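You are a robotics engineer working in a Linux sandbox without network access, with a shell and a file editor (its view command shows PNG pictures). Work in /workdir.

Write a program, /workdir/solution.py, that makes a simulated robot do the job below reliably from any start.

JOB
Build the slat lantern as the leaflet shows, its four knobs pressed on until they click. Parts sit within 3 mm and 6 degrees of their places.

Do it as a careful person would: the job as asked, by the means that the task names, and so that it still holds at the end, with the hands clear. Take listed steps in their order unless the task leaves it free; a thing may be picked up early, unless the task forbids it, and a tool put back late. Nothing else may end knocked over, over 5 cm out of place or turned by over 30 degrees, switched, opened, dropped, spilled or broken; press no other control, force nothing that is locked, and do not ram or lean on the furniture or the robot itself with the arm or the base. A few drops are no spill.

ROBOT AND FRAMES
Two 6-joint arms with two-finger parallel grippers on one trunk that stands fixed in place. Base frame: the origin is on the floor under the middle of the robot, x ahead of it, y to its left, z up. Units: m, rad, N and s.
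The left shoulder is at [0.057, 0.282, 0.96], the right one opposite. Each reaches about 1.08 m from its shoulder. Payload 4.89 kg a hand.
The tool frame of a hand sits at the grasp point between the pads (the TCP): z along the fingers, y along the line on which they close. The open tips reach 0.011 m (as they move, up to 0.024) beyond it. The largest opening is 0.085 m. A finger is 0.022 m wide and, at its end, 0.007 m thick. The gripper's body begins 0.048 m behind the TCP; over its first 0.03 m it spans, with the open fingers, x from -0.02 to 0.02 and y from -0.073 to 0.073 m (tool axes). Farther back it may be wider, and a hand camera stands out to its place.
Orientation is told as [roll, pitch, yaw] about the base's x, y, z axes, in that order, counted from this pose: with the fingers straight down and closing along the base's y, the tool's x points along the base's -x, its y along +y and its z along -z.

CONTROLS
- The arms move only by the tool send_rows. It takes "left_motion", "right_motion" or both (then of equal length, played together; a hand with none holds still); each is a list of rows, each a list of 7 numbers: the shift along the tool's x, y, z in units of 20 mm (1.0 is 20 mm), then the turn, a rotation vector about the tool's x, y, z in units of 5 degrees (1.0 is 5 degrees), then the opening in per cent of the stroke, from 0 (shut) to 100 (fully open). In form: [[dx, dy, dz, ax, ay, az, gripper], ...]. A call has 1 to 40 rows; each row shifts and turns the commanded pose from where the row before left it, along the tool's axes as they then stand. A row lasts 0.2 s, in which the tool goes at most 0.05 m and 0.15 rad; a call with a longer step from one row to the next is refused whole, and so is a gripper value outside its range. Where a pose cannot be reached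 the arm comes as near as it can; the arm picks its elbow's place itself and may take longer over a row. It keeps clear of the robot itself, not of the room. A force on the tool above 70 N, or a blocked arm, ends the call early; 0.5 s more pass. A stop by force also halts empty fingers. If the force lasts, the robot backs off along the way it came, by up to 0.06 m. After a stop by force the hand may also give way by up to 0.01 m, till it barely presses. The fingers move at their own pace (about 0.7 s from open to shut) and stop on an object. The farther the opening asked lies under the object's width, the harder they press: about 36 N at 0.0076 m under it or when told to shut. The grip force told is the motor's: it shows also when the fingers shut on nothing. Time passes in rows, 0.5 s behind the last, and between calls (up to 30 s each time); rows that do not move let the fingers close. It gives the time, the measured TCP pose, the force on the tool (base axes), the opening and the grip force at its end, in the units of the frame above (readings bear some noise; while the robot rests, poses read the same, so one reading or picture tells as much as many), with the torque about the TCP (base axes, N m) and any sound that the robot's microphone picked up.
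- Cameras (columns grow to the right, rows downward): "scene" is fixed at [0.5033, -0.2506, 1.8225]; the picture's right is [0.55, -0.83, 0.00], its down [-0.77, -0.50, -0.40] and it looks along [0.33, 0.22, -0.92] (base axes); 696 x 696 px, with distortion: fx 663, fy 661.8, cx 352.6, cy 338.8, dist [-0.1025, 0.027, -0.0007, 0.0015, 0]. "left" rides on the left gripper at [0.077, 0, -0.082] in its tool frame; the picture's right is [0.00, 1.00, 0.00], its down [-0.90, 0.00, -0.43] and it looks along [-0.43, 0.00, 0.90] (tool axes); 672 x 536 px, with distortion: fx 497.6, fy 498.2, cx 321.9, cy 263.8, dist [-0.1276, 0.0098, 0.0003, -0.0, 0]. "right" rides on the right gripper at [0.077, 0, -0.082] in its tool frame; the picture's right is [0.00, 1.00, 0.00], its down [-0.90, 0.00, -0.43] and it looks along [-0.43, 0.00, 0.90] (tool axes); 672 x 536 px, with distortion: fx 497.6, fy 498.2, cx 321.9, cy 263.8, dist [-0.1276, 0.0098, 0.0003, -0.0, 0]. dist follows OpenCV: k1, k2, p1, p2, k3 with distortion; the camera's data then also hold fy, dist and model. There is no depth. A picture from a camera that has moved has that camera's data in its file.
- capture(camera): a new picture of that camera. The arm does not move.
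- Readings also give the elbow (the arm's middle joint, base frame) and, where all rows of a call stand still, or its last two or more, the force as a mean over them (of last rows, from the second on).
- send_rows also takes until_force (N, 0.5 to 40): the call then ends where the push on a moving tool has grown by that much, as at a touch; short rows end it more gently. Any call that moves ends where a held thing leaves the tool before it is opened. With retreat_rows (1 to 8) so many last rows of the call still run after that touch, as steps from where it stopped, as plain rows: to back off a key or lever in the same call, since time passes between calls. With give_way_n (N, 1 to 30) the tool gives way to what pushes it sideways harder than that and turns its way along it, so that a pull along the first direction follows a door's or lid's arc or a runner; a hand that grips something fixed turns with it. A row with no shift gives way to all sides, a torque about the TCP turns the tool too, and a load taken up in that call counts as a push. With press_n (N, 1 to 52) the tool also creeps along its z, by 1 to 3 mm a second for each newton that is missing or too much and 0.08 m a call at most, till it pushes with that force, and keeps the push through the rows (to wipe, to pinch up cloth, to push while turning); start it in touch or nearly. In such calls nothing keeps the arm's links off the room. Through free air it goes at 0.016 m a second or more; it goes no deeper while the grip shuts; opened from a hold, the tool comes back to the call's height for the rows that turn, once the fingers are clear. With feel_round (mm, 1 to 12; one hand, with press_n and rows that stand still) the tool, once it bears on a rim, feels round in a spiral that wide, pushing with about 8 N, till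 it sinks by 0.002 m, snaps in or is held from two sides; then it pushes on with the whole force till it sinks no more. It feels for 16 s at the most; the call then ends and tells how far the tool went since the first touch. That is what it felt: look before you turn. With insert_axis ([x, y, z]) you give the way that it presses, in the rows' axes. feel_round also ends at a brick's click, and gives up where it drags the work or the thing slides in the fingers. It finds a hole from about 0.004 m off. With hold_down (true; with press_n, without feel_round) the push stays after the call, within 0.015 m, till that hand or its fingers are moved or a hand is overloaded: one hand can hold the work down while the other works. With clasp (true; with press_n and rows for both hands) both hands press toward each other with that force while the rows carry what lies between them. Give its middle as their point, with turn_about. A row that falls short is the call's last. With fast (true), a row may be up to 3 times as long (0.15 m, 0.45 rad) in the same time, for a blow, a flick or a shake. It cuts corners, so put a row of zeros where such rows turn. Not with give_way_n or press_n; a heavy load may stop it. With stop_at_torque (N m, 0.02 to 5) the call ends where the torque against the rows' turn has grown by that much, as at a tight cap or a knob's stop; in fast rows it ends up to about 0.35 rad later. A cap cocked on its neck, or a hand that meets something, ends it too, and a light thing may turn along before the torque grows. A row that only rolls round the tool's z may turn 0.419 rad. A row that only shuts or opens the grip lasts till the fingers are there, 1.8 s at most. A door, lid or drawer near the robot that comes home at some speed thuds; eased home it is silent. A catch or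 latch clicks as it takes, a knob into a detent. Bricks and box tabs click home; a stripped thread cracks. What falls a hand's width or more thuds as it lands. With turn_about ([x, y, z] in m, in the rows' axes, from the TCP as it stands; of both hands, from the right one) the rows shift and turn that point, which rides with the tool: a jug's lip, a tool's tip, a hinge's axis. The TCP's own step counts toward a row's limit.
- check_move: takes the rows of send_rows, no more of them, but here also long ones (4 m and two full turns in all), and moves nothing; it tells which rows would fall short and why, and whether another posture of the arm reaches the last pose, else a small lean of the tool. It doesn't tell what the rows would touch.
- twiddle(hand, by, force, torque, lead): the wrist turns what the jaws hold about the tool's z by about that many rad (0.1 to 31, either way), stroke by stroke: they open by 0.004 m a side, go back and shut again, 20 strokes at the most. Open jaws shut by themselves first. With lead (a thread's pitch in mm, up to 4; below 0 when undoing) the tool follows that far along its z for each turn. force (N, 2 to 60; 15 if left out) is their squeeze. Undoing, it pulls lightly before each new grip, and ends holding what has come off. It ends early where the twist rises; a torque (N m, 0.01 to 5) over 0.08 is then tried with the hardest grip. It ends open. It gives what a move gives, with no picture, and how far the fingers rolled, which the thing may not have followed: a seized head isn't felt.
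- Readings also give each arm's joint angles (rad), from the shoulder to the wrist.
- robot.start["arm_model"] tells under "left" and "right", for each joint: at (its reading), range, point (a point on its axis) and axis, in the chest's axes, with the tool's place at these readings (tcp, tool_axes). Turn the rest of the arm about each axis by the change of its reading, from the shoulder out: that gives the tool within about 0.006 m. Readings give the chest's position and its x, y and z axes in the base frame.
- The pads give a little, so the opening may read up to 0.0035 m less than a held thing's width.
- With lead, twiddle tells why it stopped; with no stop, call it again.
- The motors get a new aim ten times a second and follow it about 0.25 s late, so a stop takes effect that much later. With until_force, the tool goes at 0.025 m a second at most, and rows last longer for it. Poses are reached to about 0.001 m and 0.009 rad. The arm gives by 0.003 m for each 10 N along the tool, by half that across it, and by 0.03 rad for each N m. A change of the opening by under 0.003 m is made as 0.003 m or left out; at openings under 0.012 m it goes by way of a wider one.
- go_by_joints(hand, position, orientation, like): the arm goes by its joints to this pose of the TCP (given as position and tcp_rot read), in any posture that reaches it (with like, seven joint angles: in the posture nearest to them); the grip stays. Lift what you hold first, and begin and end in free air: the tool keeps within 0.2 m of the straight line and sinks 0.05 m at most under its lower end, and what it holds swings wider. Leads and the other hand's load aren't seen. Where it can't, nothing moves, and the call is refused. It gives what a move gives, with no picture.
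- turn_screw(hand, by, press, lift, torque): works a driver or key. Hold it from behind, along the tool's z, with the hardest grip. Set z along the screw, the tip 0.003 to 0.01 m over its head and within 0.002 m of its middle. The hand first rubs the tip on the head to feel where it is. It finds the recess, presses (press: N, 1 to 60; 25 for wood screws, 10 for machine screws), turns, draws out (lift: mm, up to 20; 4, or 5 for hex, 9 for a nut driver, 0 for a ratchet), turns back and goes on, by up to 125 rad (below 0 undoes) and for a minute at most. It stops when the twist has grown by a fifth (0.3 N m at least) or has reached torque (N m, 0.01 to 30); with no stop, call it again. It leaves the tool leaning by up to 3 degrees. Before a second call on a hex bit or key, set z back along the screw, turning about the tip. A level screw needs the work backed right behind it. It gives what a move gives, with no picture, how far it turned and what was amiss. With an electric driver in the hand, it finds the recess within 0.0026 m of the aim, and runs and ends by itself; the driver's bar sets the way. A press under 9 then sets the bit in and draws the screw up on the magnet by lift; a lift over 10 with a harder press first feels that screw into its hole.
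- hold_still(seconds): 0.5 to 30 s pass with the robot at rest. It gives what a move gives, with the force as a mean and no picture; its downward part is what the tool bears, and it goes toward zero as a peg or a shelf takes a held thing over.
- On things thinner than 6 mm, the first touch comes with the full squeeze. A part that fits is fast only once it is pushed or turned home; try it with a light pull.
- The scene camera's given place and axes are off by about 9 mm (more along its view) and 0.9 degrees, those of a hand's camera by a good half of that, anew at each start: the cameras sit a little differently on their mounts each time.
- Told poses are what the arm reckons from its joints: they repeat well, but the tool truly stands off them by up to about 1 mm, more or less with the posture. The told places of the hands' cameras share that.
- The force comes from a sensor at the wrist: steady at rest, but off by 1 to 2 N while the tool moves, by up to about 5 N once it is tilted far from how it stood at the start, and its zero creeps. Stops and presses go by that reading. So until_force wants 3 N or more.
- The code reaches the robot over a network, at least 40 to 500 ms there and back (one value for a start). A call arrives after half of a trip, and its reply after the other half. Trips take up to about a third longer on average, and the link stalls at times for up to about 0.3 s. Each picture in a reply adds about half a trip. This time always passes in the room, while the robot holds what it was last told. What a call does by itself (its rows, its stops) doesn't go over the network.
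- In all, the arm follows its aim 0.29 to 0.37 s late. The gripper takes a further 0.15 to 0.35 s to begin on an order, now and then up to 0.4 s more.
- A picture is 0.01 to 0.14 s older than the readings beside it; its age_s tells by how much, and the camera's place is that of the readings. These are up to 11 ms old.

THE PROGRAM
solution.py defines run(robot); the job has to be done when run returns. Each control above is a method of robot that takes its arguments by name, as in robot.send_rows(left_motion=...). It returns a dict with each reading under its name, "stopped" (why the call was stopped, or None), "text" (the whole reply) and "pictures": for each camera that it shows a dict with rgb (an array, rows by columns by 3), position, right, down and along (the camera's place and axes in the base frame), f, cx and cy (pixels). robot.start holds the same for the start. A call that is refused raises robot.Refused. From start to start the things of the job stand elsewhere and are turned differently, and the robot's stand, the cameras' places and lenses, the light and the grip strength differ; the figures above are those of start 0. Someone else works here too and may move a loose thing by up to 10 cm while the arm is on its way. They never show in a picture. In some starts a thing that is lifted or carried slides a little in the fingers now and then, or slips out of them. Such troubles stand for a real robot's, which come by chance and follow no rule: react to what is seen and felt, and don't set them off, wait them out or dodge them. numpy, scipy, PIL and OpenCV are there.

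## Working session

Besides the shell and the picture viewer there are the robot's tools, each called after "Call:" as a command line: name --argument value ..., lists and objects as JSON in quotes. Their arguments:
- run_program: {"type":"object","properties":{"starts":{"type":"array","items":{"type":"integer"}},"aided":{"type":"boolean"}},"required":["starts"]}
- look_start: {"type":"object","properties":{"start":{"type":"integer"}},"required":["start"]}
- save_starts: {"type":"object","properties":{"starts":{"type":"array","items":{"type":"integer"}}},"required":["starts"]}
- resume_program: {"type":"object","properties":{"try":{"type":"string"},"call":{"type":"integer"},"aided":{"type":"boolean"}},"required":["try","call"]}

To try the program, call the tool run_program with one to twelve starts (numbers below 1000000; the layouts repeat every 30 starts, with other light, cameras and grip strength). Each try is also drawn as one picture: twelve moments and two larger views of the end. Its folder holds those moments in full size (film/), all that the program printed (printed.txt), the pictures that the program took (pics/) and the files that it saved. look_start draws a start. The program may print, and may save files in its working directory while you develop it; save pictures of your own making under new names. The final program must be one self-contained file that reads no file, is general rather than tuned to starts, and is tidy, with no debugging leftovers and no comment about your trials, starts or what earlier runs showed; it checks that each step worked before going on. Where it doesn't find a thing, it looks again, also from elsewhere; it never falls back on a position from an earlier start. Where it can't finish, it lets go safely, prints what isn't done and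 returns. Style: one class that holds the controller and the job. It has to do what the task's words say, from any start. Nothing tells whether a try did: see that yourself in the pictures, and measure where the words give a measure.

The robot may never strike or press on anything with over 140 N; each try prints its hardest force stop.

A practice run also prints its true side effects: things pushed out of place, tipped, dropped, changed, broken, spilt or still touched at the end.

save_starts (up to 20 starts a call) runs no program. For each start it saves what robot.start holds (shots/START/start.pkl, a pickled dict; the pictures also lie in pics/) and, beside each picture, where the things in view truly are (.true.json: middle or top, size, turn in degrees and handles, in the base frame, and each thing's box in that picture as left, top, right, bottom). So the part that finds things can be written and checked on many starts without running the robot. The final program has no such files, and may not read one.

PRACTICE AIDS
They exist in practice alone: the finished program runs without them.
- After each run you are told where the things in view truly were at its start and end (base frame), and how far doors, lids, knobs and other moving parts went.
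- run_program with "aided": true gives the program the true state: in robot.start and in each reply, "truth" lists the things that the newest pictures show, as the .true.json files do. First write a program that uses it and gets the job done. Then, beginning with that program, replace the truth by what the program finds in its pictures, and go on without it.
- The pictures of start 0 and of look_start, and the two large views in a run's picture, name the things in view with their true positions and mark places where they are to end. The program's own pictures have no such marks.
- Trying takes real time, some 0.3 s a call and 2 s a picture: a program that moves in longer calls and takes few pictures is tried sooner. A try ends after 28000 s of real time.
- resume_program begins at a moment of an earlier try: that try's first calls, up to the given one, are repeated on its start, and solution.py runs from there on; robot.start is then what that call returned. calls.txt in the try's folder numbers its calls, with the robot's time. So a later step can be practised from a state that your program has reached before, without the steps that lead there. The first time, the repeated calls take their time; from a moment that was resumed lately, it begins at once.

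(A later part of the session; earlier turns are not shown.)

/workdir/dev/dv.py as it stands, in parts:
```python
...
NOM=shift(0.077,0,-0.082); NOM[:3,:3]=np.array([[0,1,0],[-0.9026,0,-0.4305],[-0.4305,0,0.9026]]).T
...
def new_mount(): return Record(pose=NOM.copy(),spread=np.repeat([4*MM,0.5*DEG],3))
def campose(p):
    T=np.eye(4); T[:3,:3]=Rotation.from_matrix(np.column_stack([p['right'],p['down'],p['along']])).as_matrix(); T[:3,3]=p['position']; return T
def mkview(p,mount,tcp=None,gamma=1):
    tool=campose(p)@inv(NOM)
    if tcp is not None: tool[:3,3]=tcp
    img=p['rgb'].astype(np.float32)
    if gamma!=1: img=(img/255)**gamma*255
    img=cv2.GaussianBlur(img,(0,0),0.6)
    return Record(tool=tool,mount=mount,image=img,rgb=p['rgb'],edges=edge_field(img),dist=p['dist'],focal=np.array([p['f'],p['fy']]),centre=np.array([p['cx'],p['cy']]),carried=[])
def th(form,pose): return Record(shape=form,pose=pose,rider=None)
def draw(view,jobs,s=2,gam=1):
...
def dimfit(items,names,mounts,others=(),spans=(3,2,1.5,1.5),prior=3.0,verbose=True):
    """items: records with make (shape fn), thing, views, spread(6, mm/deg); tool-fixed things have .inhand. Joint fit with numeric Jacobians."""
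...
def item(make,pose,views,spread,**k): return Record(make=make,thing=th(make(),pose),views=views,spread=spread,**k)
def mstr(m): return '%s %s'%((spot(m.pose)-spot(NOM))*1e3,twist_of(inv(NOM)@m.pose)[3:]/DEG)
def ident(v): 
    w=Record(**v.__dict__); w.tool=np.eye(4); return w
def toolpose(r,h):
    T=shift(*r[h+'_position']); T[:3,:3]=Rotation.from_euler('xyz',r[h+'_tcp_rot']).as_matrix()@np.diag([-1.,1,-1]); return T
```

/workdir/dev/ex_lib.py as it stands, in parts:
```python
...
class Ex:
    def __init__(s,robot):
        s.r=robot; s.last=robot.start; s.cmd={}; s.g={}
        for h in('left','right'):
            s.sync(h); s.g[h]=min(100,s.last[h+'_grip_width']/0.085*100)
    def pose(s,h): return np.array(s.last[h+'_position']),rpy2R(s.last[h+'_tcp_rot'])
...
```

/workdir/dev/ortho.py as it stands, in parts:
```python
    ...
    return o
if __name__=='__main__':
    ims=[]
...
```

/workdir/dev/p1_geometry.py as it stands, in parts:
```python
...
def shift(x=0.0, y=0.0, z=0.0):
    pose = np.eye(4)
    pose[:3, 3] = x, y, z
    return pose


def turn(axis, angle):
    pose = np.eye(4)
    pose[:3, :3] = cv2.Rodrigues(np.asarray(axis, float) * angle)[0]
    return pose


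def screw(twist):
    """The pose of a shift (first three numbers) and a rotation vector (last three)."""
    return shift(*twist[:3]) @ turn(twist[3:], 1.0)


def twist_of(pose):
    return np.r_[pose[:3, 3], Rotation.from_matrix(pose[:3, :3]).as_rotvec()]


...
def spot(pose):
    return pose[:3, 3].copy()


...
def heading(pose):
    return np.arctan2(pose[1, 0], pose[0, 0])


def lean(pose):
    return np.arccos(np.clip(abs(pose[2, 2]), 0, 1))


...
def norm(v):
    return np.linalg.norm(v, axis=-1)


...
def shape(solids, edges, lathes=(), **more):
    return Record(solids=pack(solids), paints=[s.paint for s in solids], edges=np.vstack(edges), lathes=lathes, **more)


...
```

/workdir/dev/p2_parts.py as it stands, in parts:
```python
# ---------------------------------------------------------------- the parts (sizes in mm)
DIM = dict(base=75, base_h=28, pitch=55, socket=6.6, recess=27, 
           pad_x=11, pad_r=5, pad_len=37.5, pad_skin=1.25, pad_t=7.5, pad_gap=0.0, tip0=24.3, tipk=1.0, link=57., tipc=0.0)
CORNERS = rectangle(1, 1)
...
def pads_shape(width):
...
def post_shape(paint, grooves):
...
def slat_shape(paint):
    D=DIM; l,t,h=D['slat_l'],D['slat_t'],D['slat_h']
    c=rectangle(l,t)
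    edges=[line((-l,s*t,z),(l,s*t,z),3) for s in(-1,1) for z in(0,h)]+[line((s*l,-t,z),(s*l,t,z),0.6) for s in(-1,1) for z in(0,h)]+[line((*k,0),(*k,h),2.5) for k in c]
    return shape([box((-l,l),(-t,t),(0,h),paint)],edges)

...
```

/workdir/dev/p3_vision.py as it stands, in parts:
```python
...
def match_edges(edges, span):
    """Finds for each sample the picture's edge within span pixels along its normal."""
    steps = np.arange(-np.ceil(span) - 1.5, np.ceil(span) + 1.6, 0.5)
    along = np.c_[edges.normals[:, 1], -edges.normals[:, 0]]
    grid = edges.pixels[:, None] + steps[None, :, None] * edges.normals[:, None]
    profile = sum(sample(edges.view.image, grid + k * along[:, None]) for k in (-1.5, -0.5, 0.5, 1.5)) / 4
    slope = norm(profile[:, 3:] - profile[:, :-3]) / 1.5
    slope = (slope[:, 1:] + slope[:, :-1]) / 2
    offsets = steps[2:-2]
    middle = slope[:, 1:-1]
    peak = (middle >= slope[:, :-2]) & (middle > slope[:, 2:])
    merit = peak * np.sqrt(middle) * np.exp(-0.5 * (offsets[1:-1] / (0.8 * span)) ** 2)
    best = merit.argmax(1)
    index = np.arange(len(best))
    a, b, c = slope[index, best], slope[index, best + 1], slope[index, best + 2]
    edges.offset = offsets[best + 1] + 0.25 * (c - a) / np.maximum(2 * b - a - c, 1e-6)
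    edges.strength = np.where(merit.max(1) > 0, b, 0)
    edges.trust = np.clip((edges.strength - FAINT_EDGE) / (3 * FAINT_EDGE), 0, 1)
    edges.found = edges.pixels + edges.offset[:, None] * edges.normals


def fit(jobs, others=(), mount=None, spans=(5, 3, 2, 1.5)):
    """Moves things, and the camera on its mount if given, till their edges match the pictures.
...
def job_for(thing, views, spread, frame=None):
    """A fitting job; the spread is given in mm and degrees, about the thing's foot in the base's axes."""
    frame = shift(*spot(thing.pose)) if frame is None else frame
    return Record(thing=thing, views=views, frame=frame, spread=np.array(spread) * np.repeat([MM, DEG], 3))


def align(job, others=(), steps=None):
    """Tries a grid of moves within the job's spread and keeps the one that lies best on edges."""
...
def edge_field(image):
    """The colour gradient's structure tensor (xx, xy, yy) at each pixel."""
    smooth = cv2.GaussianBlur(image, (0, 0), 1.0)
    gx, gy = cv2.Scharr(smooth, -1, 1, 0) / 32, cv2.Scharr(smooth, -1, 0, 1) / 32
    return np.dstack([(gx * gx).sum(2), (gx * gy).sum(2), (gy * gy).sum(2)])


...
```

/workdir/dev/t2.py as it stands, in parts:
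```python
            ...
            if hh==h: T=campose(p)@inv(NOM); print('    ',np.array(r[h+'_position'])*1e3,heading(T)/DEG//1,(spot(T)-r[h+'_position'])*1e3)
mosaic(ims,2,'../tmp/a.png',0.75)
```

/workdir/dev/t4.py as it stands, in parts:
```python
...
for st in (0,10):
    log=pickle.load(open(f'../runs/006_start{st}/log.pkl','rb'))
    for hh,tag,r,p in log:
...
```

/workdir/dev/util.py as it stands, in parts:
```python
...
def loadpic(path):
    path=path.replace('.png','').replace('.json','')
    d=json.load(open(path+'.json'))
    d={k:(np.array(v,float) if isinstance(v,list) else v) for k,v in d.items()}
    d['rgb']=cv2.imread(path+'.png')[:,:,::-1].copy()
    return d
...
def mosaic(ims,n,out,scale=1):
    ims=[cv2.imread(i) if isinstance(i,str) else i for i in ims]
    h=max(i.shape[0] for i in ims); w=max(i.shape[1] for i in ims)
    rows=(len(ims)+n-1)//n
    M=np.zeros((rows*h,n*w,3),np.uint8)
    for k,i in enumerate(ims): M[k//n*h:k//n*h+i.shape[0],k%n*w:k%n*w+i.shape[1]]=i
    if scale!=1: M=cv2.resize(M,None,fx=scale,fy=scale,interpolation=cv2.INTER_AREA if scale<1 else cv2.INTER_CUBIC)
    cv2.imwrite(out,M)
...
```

```bash
cd /workdir/dev; cat >> dv.py <<'E'
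TOLD={'left':shift(-.8*MM,-1.2*MM,.72*MM)@NOM,'right':shift(-.1*MM,.35*MM,1.22*MM)@NOM}
def mkv(h,p,m,r=None,mix=1,gamma=1):
    v=mkview(p,m,gamma=gamma); v.tool=campose(p)@inv(TOLD[h])
    if r is not None:
        T=toolpose(r,h); v.tool=T@screw(mix*twist_of(inv(T)@v.tool))
    return v
E
cat > t3.py <<'E'
from dv import *
BT={0:(.777,-.062,-17),10:(.776,-.046,-118),24:(.768,-.028,5),1:(.755,.034,-106),9:(.776,-.038,140),14:(.81,-.059,-84)}
M0=pickle.load(open('../tmp/mounts.pkl','rb'))
logs={st:pickle.load(open(f'../runs/006_start{st}/log.pkl','rb')) for st in BT}
D0=dict(DIM)
for G,mix in[(1,0),(1,.5),(1,1),(1.5,.5),(2.2,.5)]:
  items=[];mounts=[];pads=[];DIM.update(D0)
  for st in BT:
    log=logs[st]
    for h in('left','right'):
        m=new_mount(); m.pose=TOLD[h]@inv(NOM)@M0[len(mounts)]
        fv=[(r[h+'_grip_width']*1e3,ident(mkview(p,m,gamma=G))) for hh,tag,r,p in log if hh==h and tag=='finger']
        vs=[mkv(h,p,m,r,mix,gamma=G) for hh,tag,r,p in log if hh==h and tag=='base']
        b=item(base_shape,shift(*BT[st][:2],0.74)@turn(Z,BT[st][2]*DEG),vs,(5,5,3,.3,.3,2))
        j=job_for(b.thing,vs,b.spread)
        fit([j],mount=m,spans=(7,5,3,2,1.5,1.5))
        items.append(b); mounts.append(m); pads+=[item(lambda w=w:pads_shape(w),np.eye(4),[v],(0,)*6) for w,v in fv]
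  print(G,mix)
  dimfit(items,['base','pitch','socket','recess'],mounts)
  print(np.array([(spot(b.thing.pose)-[*BT[st][:2],.74])*1e3 for b,st in zip(items,np.repeat(list(BT),2))]).T)
  dimfit(pads,['pad_x','pad_r','pad_len','pad_skin','pad_t','pad_gap','tip0','link','tipc'],[],spans=(12,8,6,4,3,3,2,2))
  if (G,mix)==(1,.5): mosaic([draw(p.views[0],[p],3,.6)[950:1508,300:1700] for p in pads[:3]],1,'../tmp/a.png',0.6)
E
time python t3.py
```

```text
1 0
base=74.93(0.02) pitch=55.02(0.01) socket=6.36(0.01) recess=26.78(0.02)
rms 0.20 inl 0.94
[[ 0.43  0.35 -0.03  0.45 -0.24 -0.13 -0.72 -0.87  0.18  0.05 -0.15  0.66]
 [-0.25 -0.2  -0.41 -0.45 -0.36 -0.61 -0.12 -0.13  0.13 -0.38 -0.15 -0.26]
 [ 0.3  -0.1  -0.2  -0.19  0.02  0.42 -0.23 -1.08  1.16  0.09  1.64 -0.76]]
pad_x=11.28(0.04) pad_r=7.36(0.26) pad_len=38.90(0.18) pad_skin=1.18(0.03) pad_t=6.64(0.04) pad_gap=0.22(0.02) tip0=26.02(0.19) link=44.97(0.59) tipc=5.55(0.33)
rms 0.47 inl 0.44
1 0.5
base=74.88(0.02) pitch=54.98(0.01) socket=6.35(0.01) recess=26.75(0.02)
rms 0.18 inl 0.95
[[ 0.48  0.28  0.23  0.65 -0.35 -0.23 -0.64 -0.8   0.39  0.15 -0.09  0.55]
 [-0.41 -0.25 -0.26 -0.37 -0.46 -0.66 -0.41 -0.32  0.31 -0.18 -0.19 -0.39]
 [ 0.3  -0.19 -0.47 -0.22 -0.02  0.25 -0.41 -0.92  0.62  0.19  1.02 -0.66]]
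pad_x=11.08(0.03) pad_r=6.14(0.21) pad_len=38.38(0.14) pad_skin=1.44(0.02) pad_t=6.51(0.02) pad_gap=0.20(0.01) tip0=25.12(0.14) link=37.67(0.27) tipc=9.48(0.15)
rms 0.38 inl 0.61
1 1
base=74.85(0.02) pitch=54.95(0.01) socket=6.36(0.01) recess=26.74(0.02)
rms 0.18 inl 0.95
[[ 0.45  0.21  0.51  0.85 -0.46 -0.33 -0.56 -0.66  0.6   0.25 -0.15  0.46]
 [-0.53 -0.3  -0.13 -0.27 -0.58 -0.67 -0.68 -0.52  0.5  -0.01 -0.24 -0.52]
 [ 0.51 -0.32 -0.75 -0.24 -0.    0.1  -0.56 -0.76  0.12  0.3   0.78 -0.57]]
pad_x=11.08(0.03) pad_r=5.87(0.19) pad_len=38.58(0.12) pad_skin=1.49(0.02) pad_t=6.62(0.03) pad_gap=0.12(0.01) tip0=25.24(0.12) link=37.27(0.25) tipc=9.56(0.14)
rms 0.42 inl 0.60
1.5 0.5
base=74.91(0.02) pitch=54.97(0.01) socket=6.44(0.01) recess=26.78(0.02)
rms 0.17 inl 0.95
[[ 0.47  0.27  0.21  0.62 -0.37 -0.23 -0.65 -0.82  0.39  0.14 -0.08  0.53]
 [-0.41 -0.25 -0.26 -0.35 -0.46 -0.64 -0.4  -0.31  0.31 -0.18 -0.2  -0.38]
 [ 0.33 -0.17 -0.39 -0.2   0.03  0.28 -0.39 -0.93  0.69  0.18  1.03 -0.62]]
pad_x=11.04(0.03) pad_r=5.93(0.21) pad_len=38.32(0.14) pad_skin=1.50(0.02) pad_t=6.54(0.03) pad_gap=0.15(0.01) tip0=24.90(0.14) link=37.46(0.25) tipc=9.63(0.14)
rms 0.38 inl 0.62
2.2 0.5
base=74.94(0.02) pitch=54.97(0.01) socket=6.54(0.01) recess=26.82(0.02)
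rms 0.17 inl 0.95
[[ 0.45  0.26  0.19  0.59 -0.38 -0.24 -0.66 -0.83  0.38  0.13  0.01  0.51]
 [-0.4  -0.24 -0.25 -0.34 -0.45 -0.63 -0.39 -0.3   0.32 -0.17 -0.2  -0.39]
 [ 0.37 -0.14 -0.36 -0.16  0.04  0.32 -0.4  -0.92  0.75  0.18  0.78 -0.59]]
pad_x=10.94(0.03) pad_r=5.75(0.21) pad_len=38.58(0.14) pad_skin=1.62(0.02) pad_t=6.61(0.03) pad_gap=0.08(0.01) tip0=24.98(0.15) link=37.54(0.27) tipc=9.56(0.14)
rms 0.38 inl 0.64
real	0m43.536s
user	0m48.363s
sys	0m1.999s
```

View /workdir/tmp/a.png

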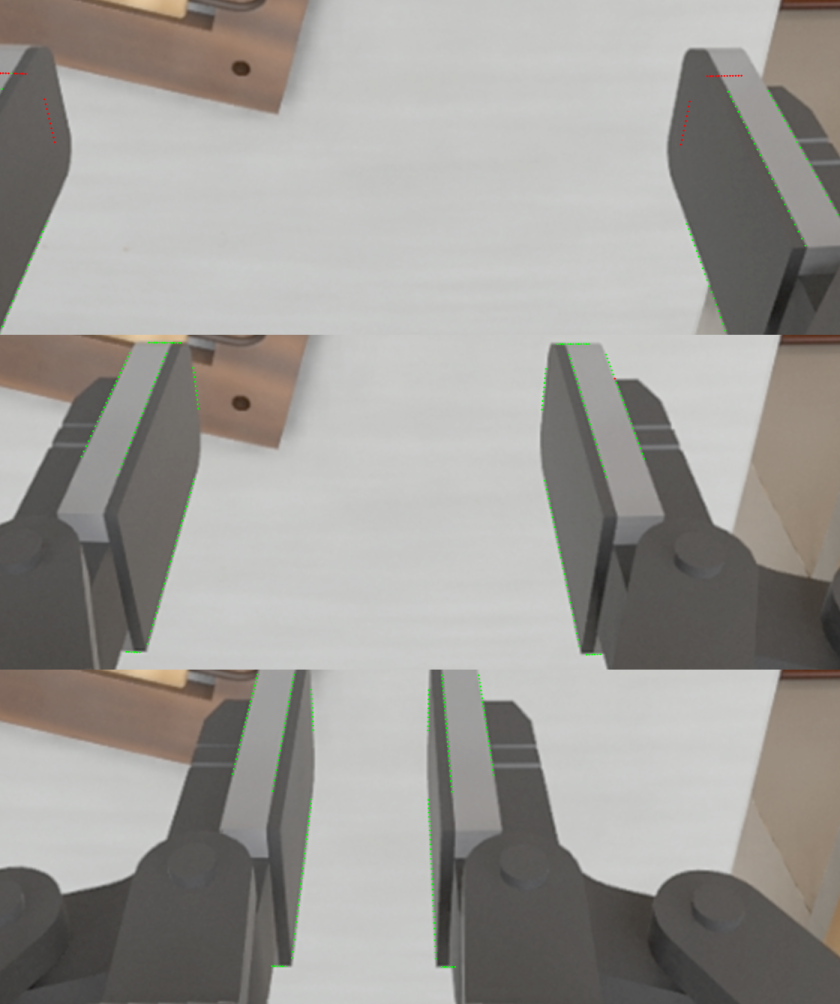

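```bash
cd /workdir/dev; python - <<'E'
s=open('p3_vision.py').read()
s=s.replace('''    slope = norm(profile[:, 3:] - profile[:, :-3]) / 1.5
    slope = (slope[:, 1:] + slope[:, :-1]) / 2
''','''    slope = norm(profile[:, 3:] - profile[:, :-3])
    slope = slope[:, 1:] + slope[:, :-1]
    grey = 255 * profile ** (1 / GAMMA)
    contrast = norm(grey[:, 5:-1] - grey[:, 1:-5]) / 2
''')
s=s.replace("merit = peak * np.sqrt(middle) *","merit = peak * np.sqrt(contrast) *")
s=s.replace("np.maximum(2 * b - a - c, 1e-6)","np.maximum(2 * b - a - c, 1e-9)")
s=s.replace("edges.strength = np.where(merit.max(1) > 0, b, 0)","edges.strength = np.where(merit.max(1) > 0, contrast[index, best], 0)")
s=s.replace("    edges.offset = offsets[best + 1] + 0.25 * (c - a) / np.maximum(2 * b - a - c, 1e-9)\n","    edges.offset = offsets[best + 1] + np.clip(0.25 * (c - a) / np.maximum(2 * b - a - c, 1e-9), -0.5, 0.5)\n")
s+="GAMMA = 2.2\n"
open('p3_vision.py','w').write(s)
s=open('dv.py').read()
s=s.replace('''    if gamma!=1: img=(img/255)**gamma*255
    img=cv2.GaussianBlur(img,(0,0),0.6)
''','''    ef=edge_field(img); img=cv2.GaussianBlur((img/255)**GAMMA,(0,0),0.6)
''').replace("edges=edge_field(img),dist","edges=ef,dist")
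open('dv.py','w').write(s)
s=open('p2_parts.py').read()
s=s.replace("pad_skin=1.25, pad_t=7.5, pad_gap=0.0, tip0=24.3, tipk=1.0, link=57., tipc=0.0","pad_skin=1.5, pad_t=6.6, pad_gap=0.1, tip0=25, tipk=1.0, link=57.15, tipc=4.9")
open('p2_parts.py','w').write(s)
s=open('t3.py').read()
s=s.replace("[(1,0),(1,.5),(1,1),(1.5,.5),(2.2,.5)]","[(1,.5)]").replace("'tip0','link','tipc'],[],spans=(12,8,6,4,3,3,2,2))","'tip0','tipc'],[],spans=(8,6,4,3,3,2,2))")
s+='''
  ref=[m.pose for m in mounts]
  dimfit(items+pads,['socket','recess','pad_x','pad_r','pad_len','pad_skin','pad_t','pad_gap','tip0','tipc'],mounts,spans=(4,3,2,2,1.5))
  for k,m in enumerate(mounts):
    joint=m.pose; m.pose=NOM.copy(); P=pads[3*k:3*k+3]
    j=job_for(th(P[0].thing.shape,np.eye(4)),P[0].views,(12,12,18,0,0,0)); align(j)
    j.spread=j.spread*.25; align(j)
    m.pose=inv(j.thing.pose)@m.pose; m.spread=np.repeat([4*MM,0.6*DEG],3)
    js=[job_for(p.thing,p.views,(0,)*6) for p in P[:1]]; fit(js,mount=m,spans=(8,6,4,3,2)); one=m.pose
    js=[job_for(p.thing,p.views,(0,)*6) for p in P]; fit(js,mount=m,spans=(6,4,3,2,1.5))
    f=lambda T:twist_of(inv(joint)@T)/np.repeat([MM,DEG],3)
    print(f(ref[k]),f(one),f(m.pose),np.array([j.support for j in js]))
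'''
open('t3.py','w').write(s)
E
time python t3.py
```

```text
1 0.5
base=74.94(0.02) pitch=54.97(0.01) socket=6.54(0.01) recess=26.83(0.02)
rms 0.17 inl 0.95
[[ 0.45  0.26  0.19  0.59 -0.38 -0.23 -0.66 -0.83  0.38  0.13  0.02  0.51]
 [-0.41 -0.24 -0.26 -0.34 -0.46 -0.63 -0.39 -0.3   0.32 -0.17 -0.2  -0.38]
 [ 0.36 -0.14 -0.37 -0.15  0.04  0.31 -0.4  -0.91  0.75  0.18  0.78 -0.57]]
pad_x=10.98(0.03) pad_r=6.00(0.13) pad_len=38.52(0.08) pad_skin=1.60(0.02) pad_t=6.58(0.03) pad_gap=0.10(0.01) tip0=25.25(0.09) tipc=5.44(0.07)
rms 0.39 inl 0.62
socket=6.54(0.01) recess=26.83(0.02) pad_x=11.02(0.02) pad_r=4.81(0.08) pad_len=37.66(0.05) pad_skin=1.60(0.01) pad_t=6.59(0.02) pad_gap=0.05(0.01) tip0=24.49(0.08) tipc=5.67(0.04)
rms 0.17 inl 0.95
[ 0.18  0.23 -0.26  0.02 -0.03  0.  ] [ 0.01  0.19  0.02  0.1  -0.04 -0.03] [ 0.03  0.2  -0.05  0.1  -0.01  0.02] [0.98 1.   1.  ]
[-0.58 -0.3  -0.   -0.05  0.1   0.05] [-0.13  0.1   0.12  0.06  0.05 -0.06] [-0.08  0.34 -0.13  0.18  0.04 -0.04] [0.99 1.   0.99]
[ 0.51  0.6   0.1   0.11 -0.09  0.04] [-0.15  0.11 -0.02  0.08  0.04 -0.06] [-0.17  0.09 -0.05  0.06  0.06 -0.07] [1. 1. 1.]
[ 0.45  0.28  0.16  0.05 -0.07 -0.02] [-0.01  0.14 -0.03  0.07 -0.01 -0.03] [-0.03 -0.07  0.02 -0.03 -0.   -0.04] [0.99 1.   1.  ]
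[ 0.01  0.44 -0.22  0.06 -0.    0.02] [ 0.03 -0.02 -0.05  0.   -0.03 -0.02] [ 0.04 -0.38  0.16 -0.17 -0.02 -0.01] [0.97 0.99 0.99]
[-0.28 -1.15 -0.49 -0.22  0.05  0.09] [-0.1   0.64 -0.96  0.12  0.03 -0.04] [-0.03  0.35 -0.75 -0.03 -0.01 -0.04] [0.98 1.   1.  ]
[-0.03 -0.14  0.23 -0.01  0.    0.01] [-0.04  0.26 -0.22  0.13  0.   -0.04] [-0.08 -0.3   0.09 -0.14  0.03 -0.03] [0.99 1.   0.99]
[-0.09 -0.47  0.03 -0.08  0.01  0.02] [ 0.1   0.46 -0.88  0.04 -0.05  0.03] [ 0.12  0.34 -0.79 -0.03 -0.05  0.03] [0.99 1.   0.99]
[ 1.06 -0.15 -0.59 -0.07 -0.19  0.02] [-0.02 -0.03 -0.05 -0.01 -0.01 -0.02] [-0.01 -0.33  0.16 -0.17  0.   -0.01] [1.   1.   0.99]
[-0.11 -0.17  0.3  -0.01  0.02  0.03] [-0.2   0.12 -0.17  0.07  0.05 -0.11] [-0.12 -0.02 -0.03 -0.02  0.04 -0.06] [0.99 0.99 1.  ]
[-0.57  0.23  0.09  0.07  0.14 -0.17] [ 0.17  0.2  -0.05  0.12 -0.07  0.07] [ 0.14  0.14 -0.04  0.08 -0.05  0.06] [0.99 0.98 1.  ]
[ 0.6   0.86  0.63  0.18 -0.1  -0.08] [ 0.    0.22 -0.08  0.1  -0.01 -0.02] [ 0.05  0.16 -0.08  0.08 -0.03 -0.01] [1.   0.97 1.  ]
real	0m20.332s
user	0m23.774s
sys	0m1.418s
```

```bash
cd /workdir/dev; sed -i 's/pad_x=11, pad_r=5, pad_len=37.5, pad_skin=1.5, pad_t=6.6, pad_gap=0.1, tip0=25, tipk=1.0, link=57.15, tipc=4.9/pad_x=11, pad_r=4.8, pad_len=37.66, pad_skin=1.6, pad_t=6.6, pad_gap=0.05, tip0=24.49, tipk=1.0, link=57.15, tipc=5.67/; s/socket=6.6, recess=27/socket=6.55, recess=26.85/' p2_parts.py
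cat >> dv.py <<'E'
def padcal(ps,w=85.2):
    m=new_mount(); m.spread=np.repeat([4*MM,0.6*DEG],3); vs=[ident(mkview(p,m)) for p in ps]
    j=job_for(th(pads_shape(w),np.eye(4)),vs[:2],(12,12,18,0,0,0)); align(j); j.spread=j.spread*.25; align(j)
    m.pose=inv(j.thing.pose)@m.pose
    js=[job_for(th(pads_shape(w),np.eye(4)),vs,(0,)*6)]; fit(js,mount=m,spans=(8,6,4,3,2,1.5)); m.support=js[0].support
    return m
def drawc(v,its,s=2,gam=.8,pad=20):
    im=draw(v,its,s,gam); px=np.vstack([e.pixels for j in its for e in j.edges if e.view is v])
    lo=np.maximum(px.min(0)-pad,0).astype(int)*s; hi=(px.max(0)+pad).astype(int)*s
    return im[lo[1]:hi[1],lo[0]:hi[0]]
def fitin(im,w,h):
    s=min(w/im.shape[1],h/im.shape[0]); return cv2.resize(im,None,fx=s,fy=s,interpolation=cv2.INTER_AREA if s<1 else cv2.INTER_CUBIC)
E
cat > t5.py <<'E'
from dv import *
R='../runs/004_start0/pics/'
P={os.path.basename(f)[:-4]:loadpic(f) for f in sorted(glob.glob(R+'*.png')) if 'scene' not in f}
M={'left':padcal([P[k+'_left'] for k in('000','002','007','053')]),'right':padcal([P[k+'_right'] for k in('000','024','036','039')])}
for m in M.values(): print(mstr(m),m.support); m.spread=np.repeat([.2*MM,.1*DEG],3)
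V={k[:3]:mkv(k[4:],p,M[k[4:]]) for k,p in P.items()}
FING=shape([box((-13,13),sorted((s*42,s*75)),(-60,12)) for s in(-1,1)],[np.zeros((0,7))])
for v in V.values(): v.carried=[th(FING,v.tool)]
def vs(s): return [V[k] for k in s.split()]
def at(x,y,z,a): return shift(x,y,z)@turn(Z,a*DEG)
T=json.load(open(glob.glob('../shots/0/pics/*scene*.true.json')[0])); T=T if isinstance(T,list) else list(T.values())[0]
if __name__=='__main__':
  for t in T: print(t['name'],t.get('centre'),t.get('size'),[v for k,v in t.items() if 'turn' in k or 'yaw' in k])
E
python t5.py
```

```text
[ 0.86  3.67 -4.98] [-0.65  0.33 -0.13] 0.9866248898891382
[-1.22 -2.21  2.24] [-0.04  0.09 -0.12] 0.9856809016192358Traceback (most recent call last):
  File "/workdir/dev/t5.py", line 13, in <module>
    for t in T: print(t['name'],t.get('centre'),t.get('size'),[v for k,v in t.items() if 'turn' in k or 'yaw' in k])
             ^
TypeError: 'float' object is not iterable
```

```bash
cd /workdir/dev; python - <<'E'
import json,glob
T=json.load(open(glob.glob('../shots/0/pics/*scene*.true.json')[0]))
print({k:(v if not isinstance(v,list) else len(v)) for k,v in T.items()})
for k,v in T.items():
    if isinstance(v,list):
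        for t in v: print({a:b for a,b in t.items() if 'box' not in a})
E
```

```text
{'time_s': 0.0, 'things': 16}
{'name': 'lantern base', 'centre': [0.777, -0.062, 0.754], 'size': [0.15, 0.15, 0.028], 'yaw': -17.0, 'tilt': 0, 'foot_top_z': [0.74, 0.768]}
{'name': 'candle dish', 'centre': [0.785, -0.349, 0.75], 'size': [0.052, 0.052, 0.02], 'yaw': 149.0, 'tilt': 0, 'foot_top_z': [0.74, 0.76]}
{'name': 'pillar candle', 'centre': [0.839, -0.426, 0.775], 'size': [0.038, 0.038, 0.07], 'yaw': -113.0, 'tilt': 0, 'foot_top_z': [0.74, 0.81]}
{'name': 'corner post', 'centre': [0.844, -0.207, 0.83], 'size': [0.024, 0.024, 0.162], 'yaw': -88.0, 'tilt': 0, 'foot_top_z': [0.749, 0.911]}
{'name': 'corner post', 'centre': [0.72, -0.21, 0.83], 'size': [0.024, 0.024, 0.162], 'yaw': 2.0, 'tilt': 0, 'foot_top_z': [0.749, 0.911]}
{'name': 'door post', 'centre': [0.906, -0.205, 0.83], 'size': [0.024, 0.024, 0.162], 'yaw': -88.0, 'tilt': 0, 'foot_top_z': [0.749, 0.911]}
{'name': 'door post', 'centre': [0.782, -0.209, 0.83], 'size': [0.024, 0.024, 0.162], 'yaw': 92.0, 'tilt': 0, 'foot_top_z': [0.749, 0.911]}
{'name': 'red slat', 'centre': [0.799, 0.114, 0.765], 'size': [0.097, 0.006, 0.039], 'yaw': -87.0, 'tilt': 0, 'foot_top_z': [0.746, 0.785]}
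{'name': 'red slat', 'centre': [0.675, 0.108, 0.765], 'size': [0.097, 0.006, 0.039], 'yaw': -87.0, 'tilt': 0, 'foot_top_z': [0.746, 0.785]}
{'name': 'red slat', 'centre': [0.891, 0.12, 0.765], 'size': [0.097, 0.006, 0.039], 'yaw': -87.0, 'tilt': 0, 'foot_top_z': [0.746, 0.785]}
{'name': 'yellow slat', 'centre': [0.737, 0.111, 0.765], 'size': [0.097, 0.006, 0.039], 'yaw': -87.0, 'tilt': 0, 'foot_top_z': [0.746, 0.785]}
{'name': 'yellow slat', 'centre': [0.922, 0.121, 0.765], 'size': [0.097, 0.006, 0.039], 'yaw': -87.0, 'tilt': 0, 'foot_top_z': [0.746, 0.785]}
{'name': 'yellow slat', 'centre': [0.829, 0.116, 0.765], 'size': [0.097, 0.006, 0.039], 'yaw': -87.0, 'tilt': 0, 'foot_top_z': [0.746, 0.785]}
{'name': 'teal slat', 'centre': [0.706, 0.109, 0.765], 'size': [0.097, 0.006, 0.039], 'yaw': -87.0, 'tilt': 0, 'foot_top_z': [0.746, 0.785]}
{'name': 'teal slat', 'centre': [0.86, 0.118, 0.765], 'size': [0.097, 0.006, 0.039], 'yaw': -87.0, 'tilt': 0, 'foot_top_z': [0.746, 0.785]}
{'name': 'teal slat', 'centre': [0.768, 0.113, 0.765], 'size': [0.097, 0.006, 0.039], 'yaw': -87.0, 'tilt': 0, 'foot_top_z': [0.746, 0.785]}
```

```bash
cd /workdir/dev; sed -i '/^T=json/,$d' t5.py; cat > t6.py <<'E'
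from t5 import *
S=(3,3,1,0,0,3)
posts=[item(lambda p=p,g=g:post_shape(p,g),at(x,y,.765,a),vs(v),(3,3,1,.5,.5,3)) for x,y,a,p,g,v in[(.72,-.21,2,'white',2,'026 029 031 041'),(.782,-.209,92,'walnut',1,'026 029 031 050'),(.844,-.207,-88,'white',2,'029 031 050'),(.906,-.205,-88,'walnut',1,'029 031 050')]]
prack=item(post_rack_shape,at(.813,-.2075,.74,2),vs('026 029 031 041 050 034'),S)
slats=[item(lambda:slat_shape('red'),at(.7985+k*.031*np.cos(3*DEG),.1145+k*.031*np.sin(3*DEG),.746,-87),vs('010 012 015 017 091'),(3,3,1,2,2,3)) for k in range(-4,5)]
srack=item(slat_rack_shape,at(.7985,.1145,.74,3),vs('010 012 015 017 091 097'),S)
frame=item(frame_shape,at(.917,.404,.74,72),vs('002 005 007'),(25,25,.3,0,0,8))
base=item(base_shape,at(.777,-.062,.74,-17),vs('021 024 026 031 050 017 015 097'),S)
dish=item(dish_shape,at(.785,-.349,.74,0),vs('026 034 036 039 070'),S)
candle=item(candle_shape,at(.839,-.426,.74,0),vs('034 036 039'),S)
knob=item(knob_shape,at(.727,-.362,.74,0),vs('026 039 070 072'),(8,8,.3,0,0,0))
knob2=item(knob_shape,at(.765,-.455,.74,0),vs('034 036 039'),(20,20,.3,0,0,0))
ALL=posts+[prack,srack,frame,base,dish,candle,knob,knob2]+slats; oth=[i.thing for i in ALL]
for i in(frame,knob,knob2):
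    j=job_for(i.thing,i.views,i.spread); align(j,oth); j.spread*=.3; align(j,oth); i.spread=S
dimfit([frame],'frame_h window hole grip_r grip_l grip_z'.split(),[],oth,spans=(16,12,8,6,4,3))
dimfit([prack],'prack_l prack_w prack_h'.split(),[],oth,spans=(16,12,8,6,4,3))
dimfit([srack],'srack_l srack_w srack_h slot_l slot_t'.split(),[],oth,spans=(16,12,8,6,4,3))
dimfit([candle],'candle candle_h'.split(),[],oth,spans=(16,12,8,6,4,3))
dimfit(ALL,'post post_h groove groove_at pin pin_h pin_tip pin_cone slat_l slat_t slat_h frame frame_h window hole hpitch grip_r grip_l grip_z knob knob_h knob_c knob_s knob_r1 knob_z1 knob_r2 knob_z2 dish dish_in dish_h candle candle_h prack_l prack_w prack_h srack_l srack_w srack_h slot_l slot_t socket recess'.split(),list(M.values()),oth,spans=(6,4,3,2,2,1.5),prior=1.5)
for i in ALL: print(spot(i.thing.pose)*1e3,round(heading(i.thing.pose)/DEG,1),round(lean(i.thing.pose)/DEG,1))
for m in M.values(): print(mstr(m))
pickle.dump((DIM,{h:m.pose for h,m in M.items()}),open('../tmp/dim.pkl','wb'))
mosaic([fitin(drawc(V[k],its),600,440) for k,its in[('005',[frame]),('007',[frame]),('031',posts+[prack]),('029',posts+[prack]),('010',slats+[srack]),('017',slats+[srack]),('036',[candle,dish,knob2]),('039',[knob,dish]),('072',[knob])]],3,'../tmp/a.png')
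E
time python t6.py
```

```text
[ 0.86  3.67 -4.98] [-0.65  0.33 -0.13] 0.9866248898891382
[-1.22 -2.21  2.24] [-0.04  0.09 -0.12] 0.9856809016192358
frame_h=12.21(0.33) window=40.04(0.07) hole=0.10(0.08) grip_r=8.70(0.22) grip_l=28.69(0.74) grip_z=60.57(0.56)
rms 0.32 inl 0.59
prack_l=113.91(0.51) prack_w=27.86(0.04) prack_h=21.82(0.36)
rms 0.37 inl 0.79
srack_l=139.90(0.07) srack_w=56.95(0.03) srack_h=15.47(0.16) slot_l=49.77(0.14) slot_t=4.12(0.06)
rms 0.31 inl 0.92
candle=18.82(0.05) candle_h=61.57(0.29)
rms 0.30 inl 0.86
post=11.84(0.01) post_h=119.99(0.20) groove=3.81(0.03) groove_at=5.89(0.06) pin=3.50(0.02) pin_h=25.90(0.97) pin_tip=1.17(0.67) pin_cone=3.51(1.00) slat_l=48.16(0.03) slat_t=2.84(0.01) slat_h=38.98(0.33) frame=74.90(0.06) frame_h=12.16(0.33) window=40.01(0.08) hole=0.01(0.09) hpitch=55.08(0.14) grip_r=8.81(0.20) grip_l=28.51(0.88) grip_z=60.71(0.56) knob=10.93(0.05) knob_h=24.00(1.50) knob_c=1.98(0.50) knob_s=15.70(0.62) knob_r1=8.58(0.37) knob_z1=20.98(0.64) knob_r2=4.76(1.27) knob_z2=23.59(0.93) dish=25.92(0.04) dish_in=19.94(0.07) dish_h=19.22(0.33) candle=18.82(0.06) candle_h=61.34(0.33) prack_l=114.00(0.54) prack_w=27.87(0.03) prack_h=22.27(0.40) srack_l=139.83(0.08) srack_w=56.88(0.04) srack_h=15.38(0.18) slot_l=49.65(0.16) slot_t=4.18(0.07) socket=6.50(0.02) recess=26.81(0.07)
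rms 0.21 inl 0.86
[ 719.54 -210.03  765.94] 1.8 0.3
[ 782.08 -208.55  765.96] 91.7 0.1
[ 843.64 -206.99  765.74] -88.4 0.2
[ 905.73 -205.    765.83] -88.3 0.1
[ 810.88 -207.61  743.38] 1.6 0.0
[798.66 114.55 740.56] 3.1 0.0
[898.65 395.95 740.06] 74.9 0.0
[777.22 -62.42 739.9 ] -16.8 0.0
[ 785.15 -348.93  740.3 ] 0.0 0.0
[ 838.63 -425.27  742.37] 0.0 0.0
[ 731.42 -357.8   740.06] -0.0 0.0
[ 758.43 -455.9   739.94] 0.0 0.0
[675.1  107.87 746.12] -86.9 0.4
[705.97 109.53 746.06] -86.9 0.3
[736.68 111.27 746.08] -86.8 0.0
[767.55 112.88 746.09] -86.8 0.1
[798.49 114.61 746.07] -86.8 0.0
[829.53 116.31 746.15] -86.8 0.2
[860.83 117.91 746.06] -86.9 0.5
[892.03 119.74 745.78] -87.1 0.4
[921.55 121.26 745.58] -87.1 1.2
[ 0.87  3.69 -4.48] [-0.65  0.32 -0.06]
[-1.24 -2.13  2.4 ] [-0.06  0.05 -0.08]
real	0m18.159s
user	0m19.996s
sys	0m0.340s
```

View /workdir/tmp/a.png

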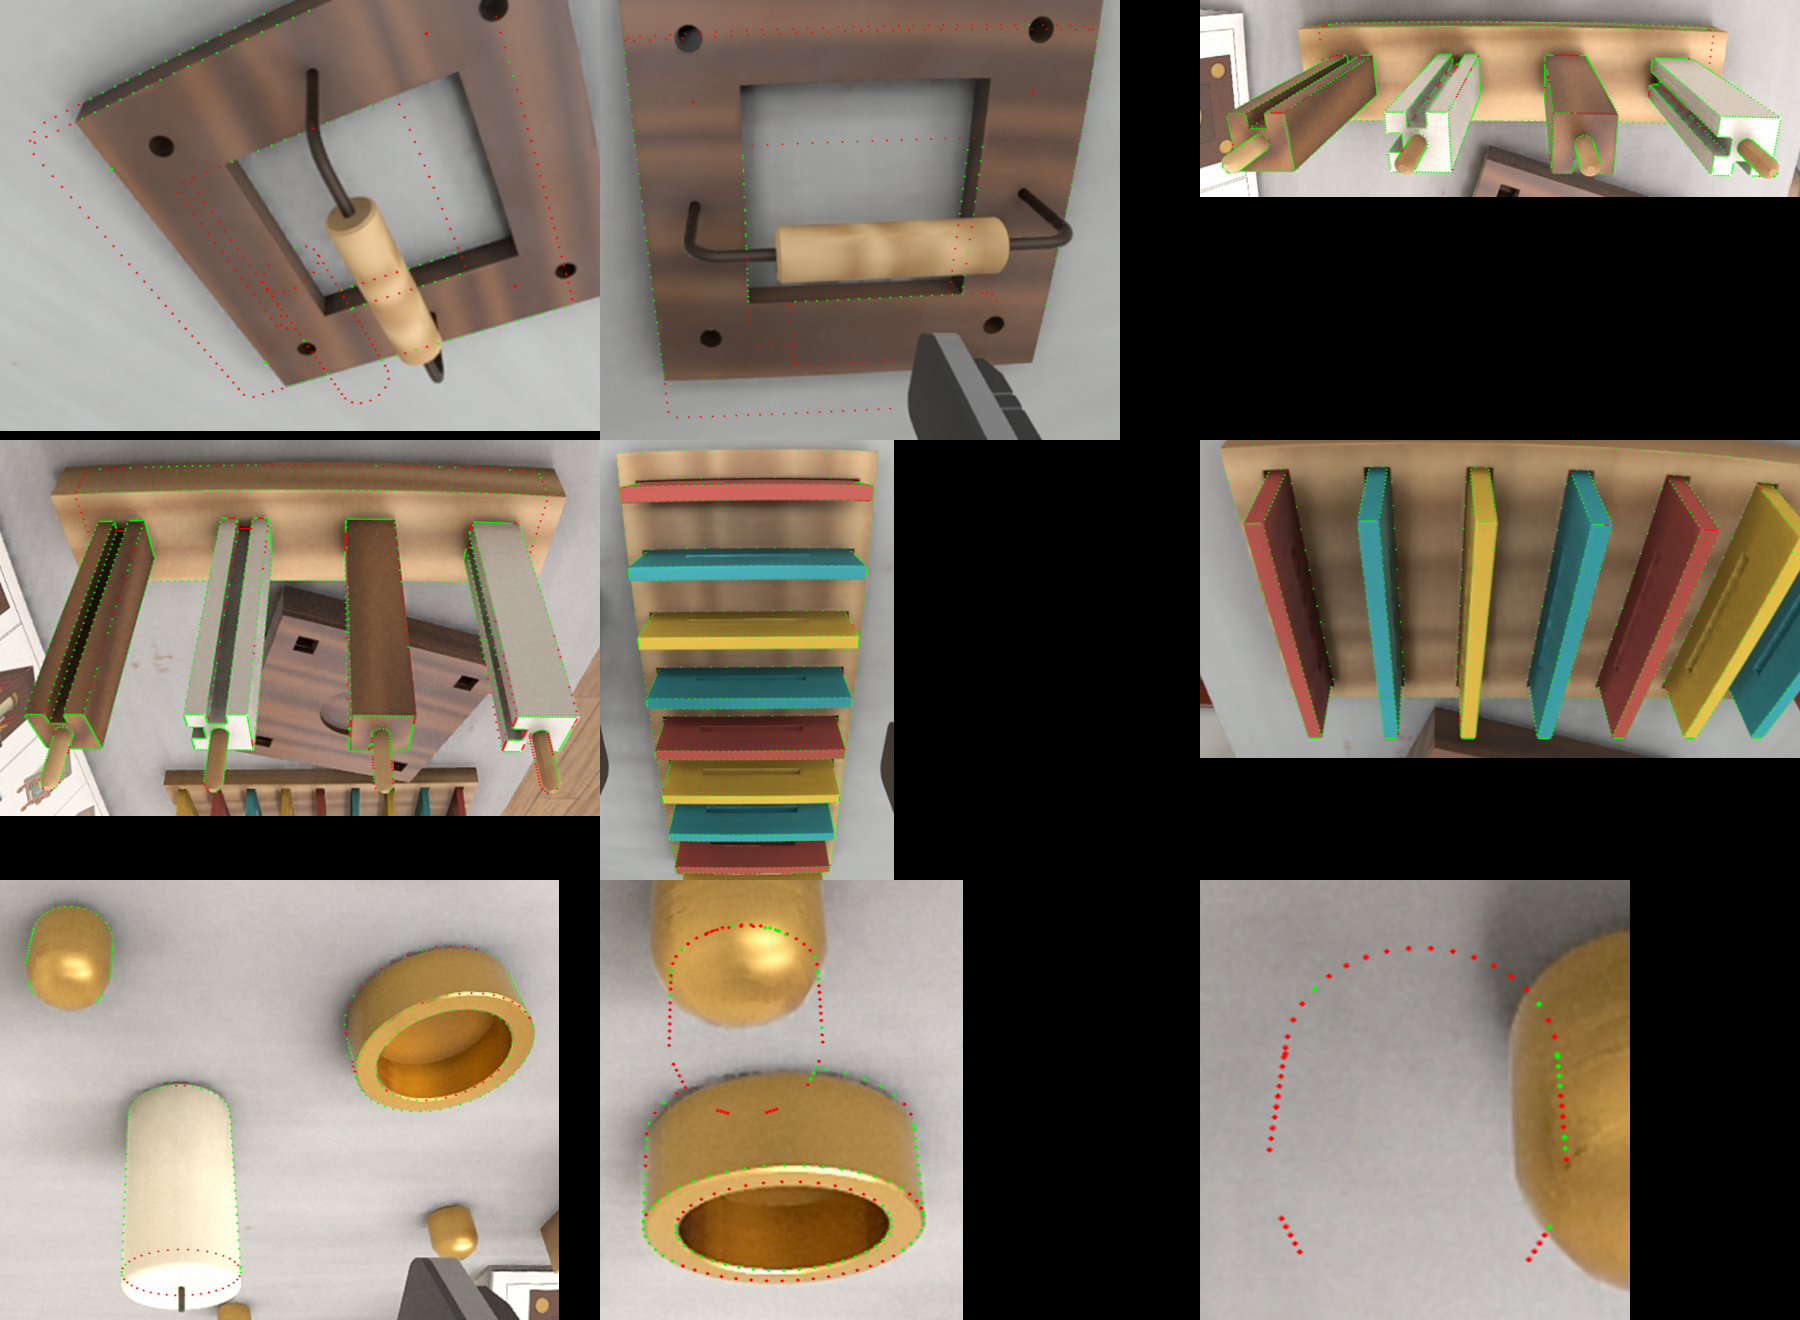

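```bash
cd /workdir/dev; python - <<'E'
s=open('t6.py').read()
s=s.replace("S=(3,3,1,0,0,3)","S=(3,3,.3,0,0,3); DIM.update(prack_l=124,prack_w=28,prack_h=25,candle_h=70,window=40,hole=4.3,srack_w=57,grip_r=9)")
s=s.replace("at(.917,.404,.74,72),vs('002 005 007'),(25,25,.3,0,0,8)","at(.917,.39,.74,75),vs('002 005 007'),(20,20,0,0,0,3)")
s=s.replace("at(.727,-.362,.74,0),vs('026 039 070 072'),(8,8,.3,0,0,0)","at(.722,-.358,.74,0),vs('026 039 070 072'),(15,15,0,0,0,0)")
s=s.replace("spans=(16,12,8,6,4,3))\ndimfit([prack]","spans=(10,8,6,4,3))\ndimfit([prack]")
open('t6.py','w').write(s)
E
time python t6.py | head -22
```

```text
[ 0.86  3.67 -4.98] [-0.65  0.33 -0.13] 0.9866248898891382
[-1.22 -2.21  2.24] [-0.04  0.09 -0.12] 0.9856809016192358
frame_h=12.33(0.24) window=40.09(0.07) hole=4.95(0.28) grip_r=10.83(0.26) grip_l=31.08(0.52) grip_z=61.91(0.36)
rms 0.32 inl 0.60
prack_l=124.82(0.09) prack_w=27.89(0.03) prack_h=25.49(0.20)
rms 0.30 inl 0.90
srack_l=139.89(0.07) srack_w=56.95(0.03) srack_h=15.64(0.16) slot_l=49.77(0.14) slot_t=4.12(0.06)
rms 0.31 inl 0.92
candle=18.82(0.05) candle_h=67.84(0.21)
rms 0.38 inl 0.72
post=11.84(0.01) post_h=120.00(0.20) groove=3.81(0.03) groove_at=5.89(0.06) pin=3.50(0.02) pin_h=25.90(0.97) pin_tip=1.17(0.67) pin_cone=3.52(1.00) slat_l=48.16(0.03) slat_t=2.84(0.01) slat_h=39.00(0.33) frame=74.92(0.07) frame_h=12.12(0.25) window=40.02(0.07) hole=5.37(0.61) hpitch=54.80(0.59) grip_r=10.81(0.17) grip_l=31.07(0.55) grip_z=62.08(0.35) knob=10.93(0.03) knob_h=24.00(1.50) knob_c=2.04(0.23) knob_s=15.87(0.38) knob_r1=8.59(0.28) knob_z1=21.00(0.50) knob_r2=4.78(1.25) knob_z2=23.61(0.89) dish=25.90(0.04) dish_in=19.94(0.07) dish_h=19.42(0.24) candle=18.82(0.06) candle_h=67.65(0.26) prack_l=124.77(0.10) prack_w=27.86(0.03) prack_h=25.78(0.21) srack_l=139.84(0.08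) srack_w=56.89(0.04) srack_h=15.42(0.16) slot_l=49.67(0.16) slot_t=4.18(0.07) socket=6.50(0.02) recess=26.81(0.07)
rms 0.21 inl 0.87
[ 719.56 -210.06  765.93] 1.8 0.3
[ 782.08 -208.57  765.94] 91.7 0.1
[ 843.66 -206.99  765.75] -88.4 0.2
[ 905.77 -205.    765.83] -88.3 0.1
[ 812.98 -207.56  739.88] 1.6 0.0
[798.66 114.54 740.53] 3.1 0.0
[894.04 397.21 740.07] 74.9 0.0
[777.2  -62.43 739.92] -16.8 0.0
[ 785.2  -348.93  740.07] 0.0 0.0
[ 838.62 -425.28  740.76] 0.0 0.0
real	0m18.072s
user	0m19.894s
sys	0m0.308s
```

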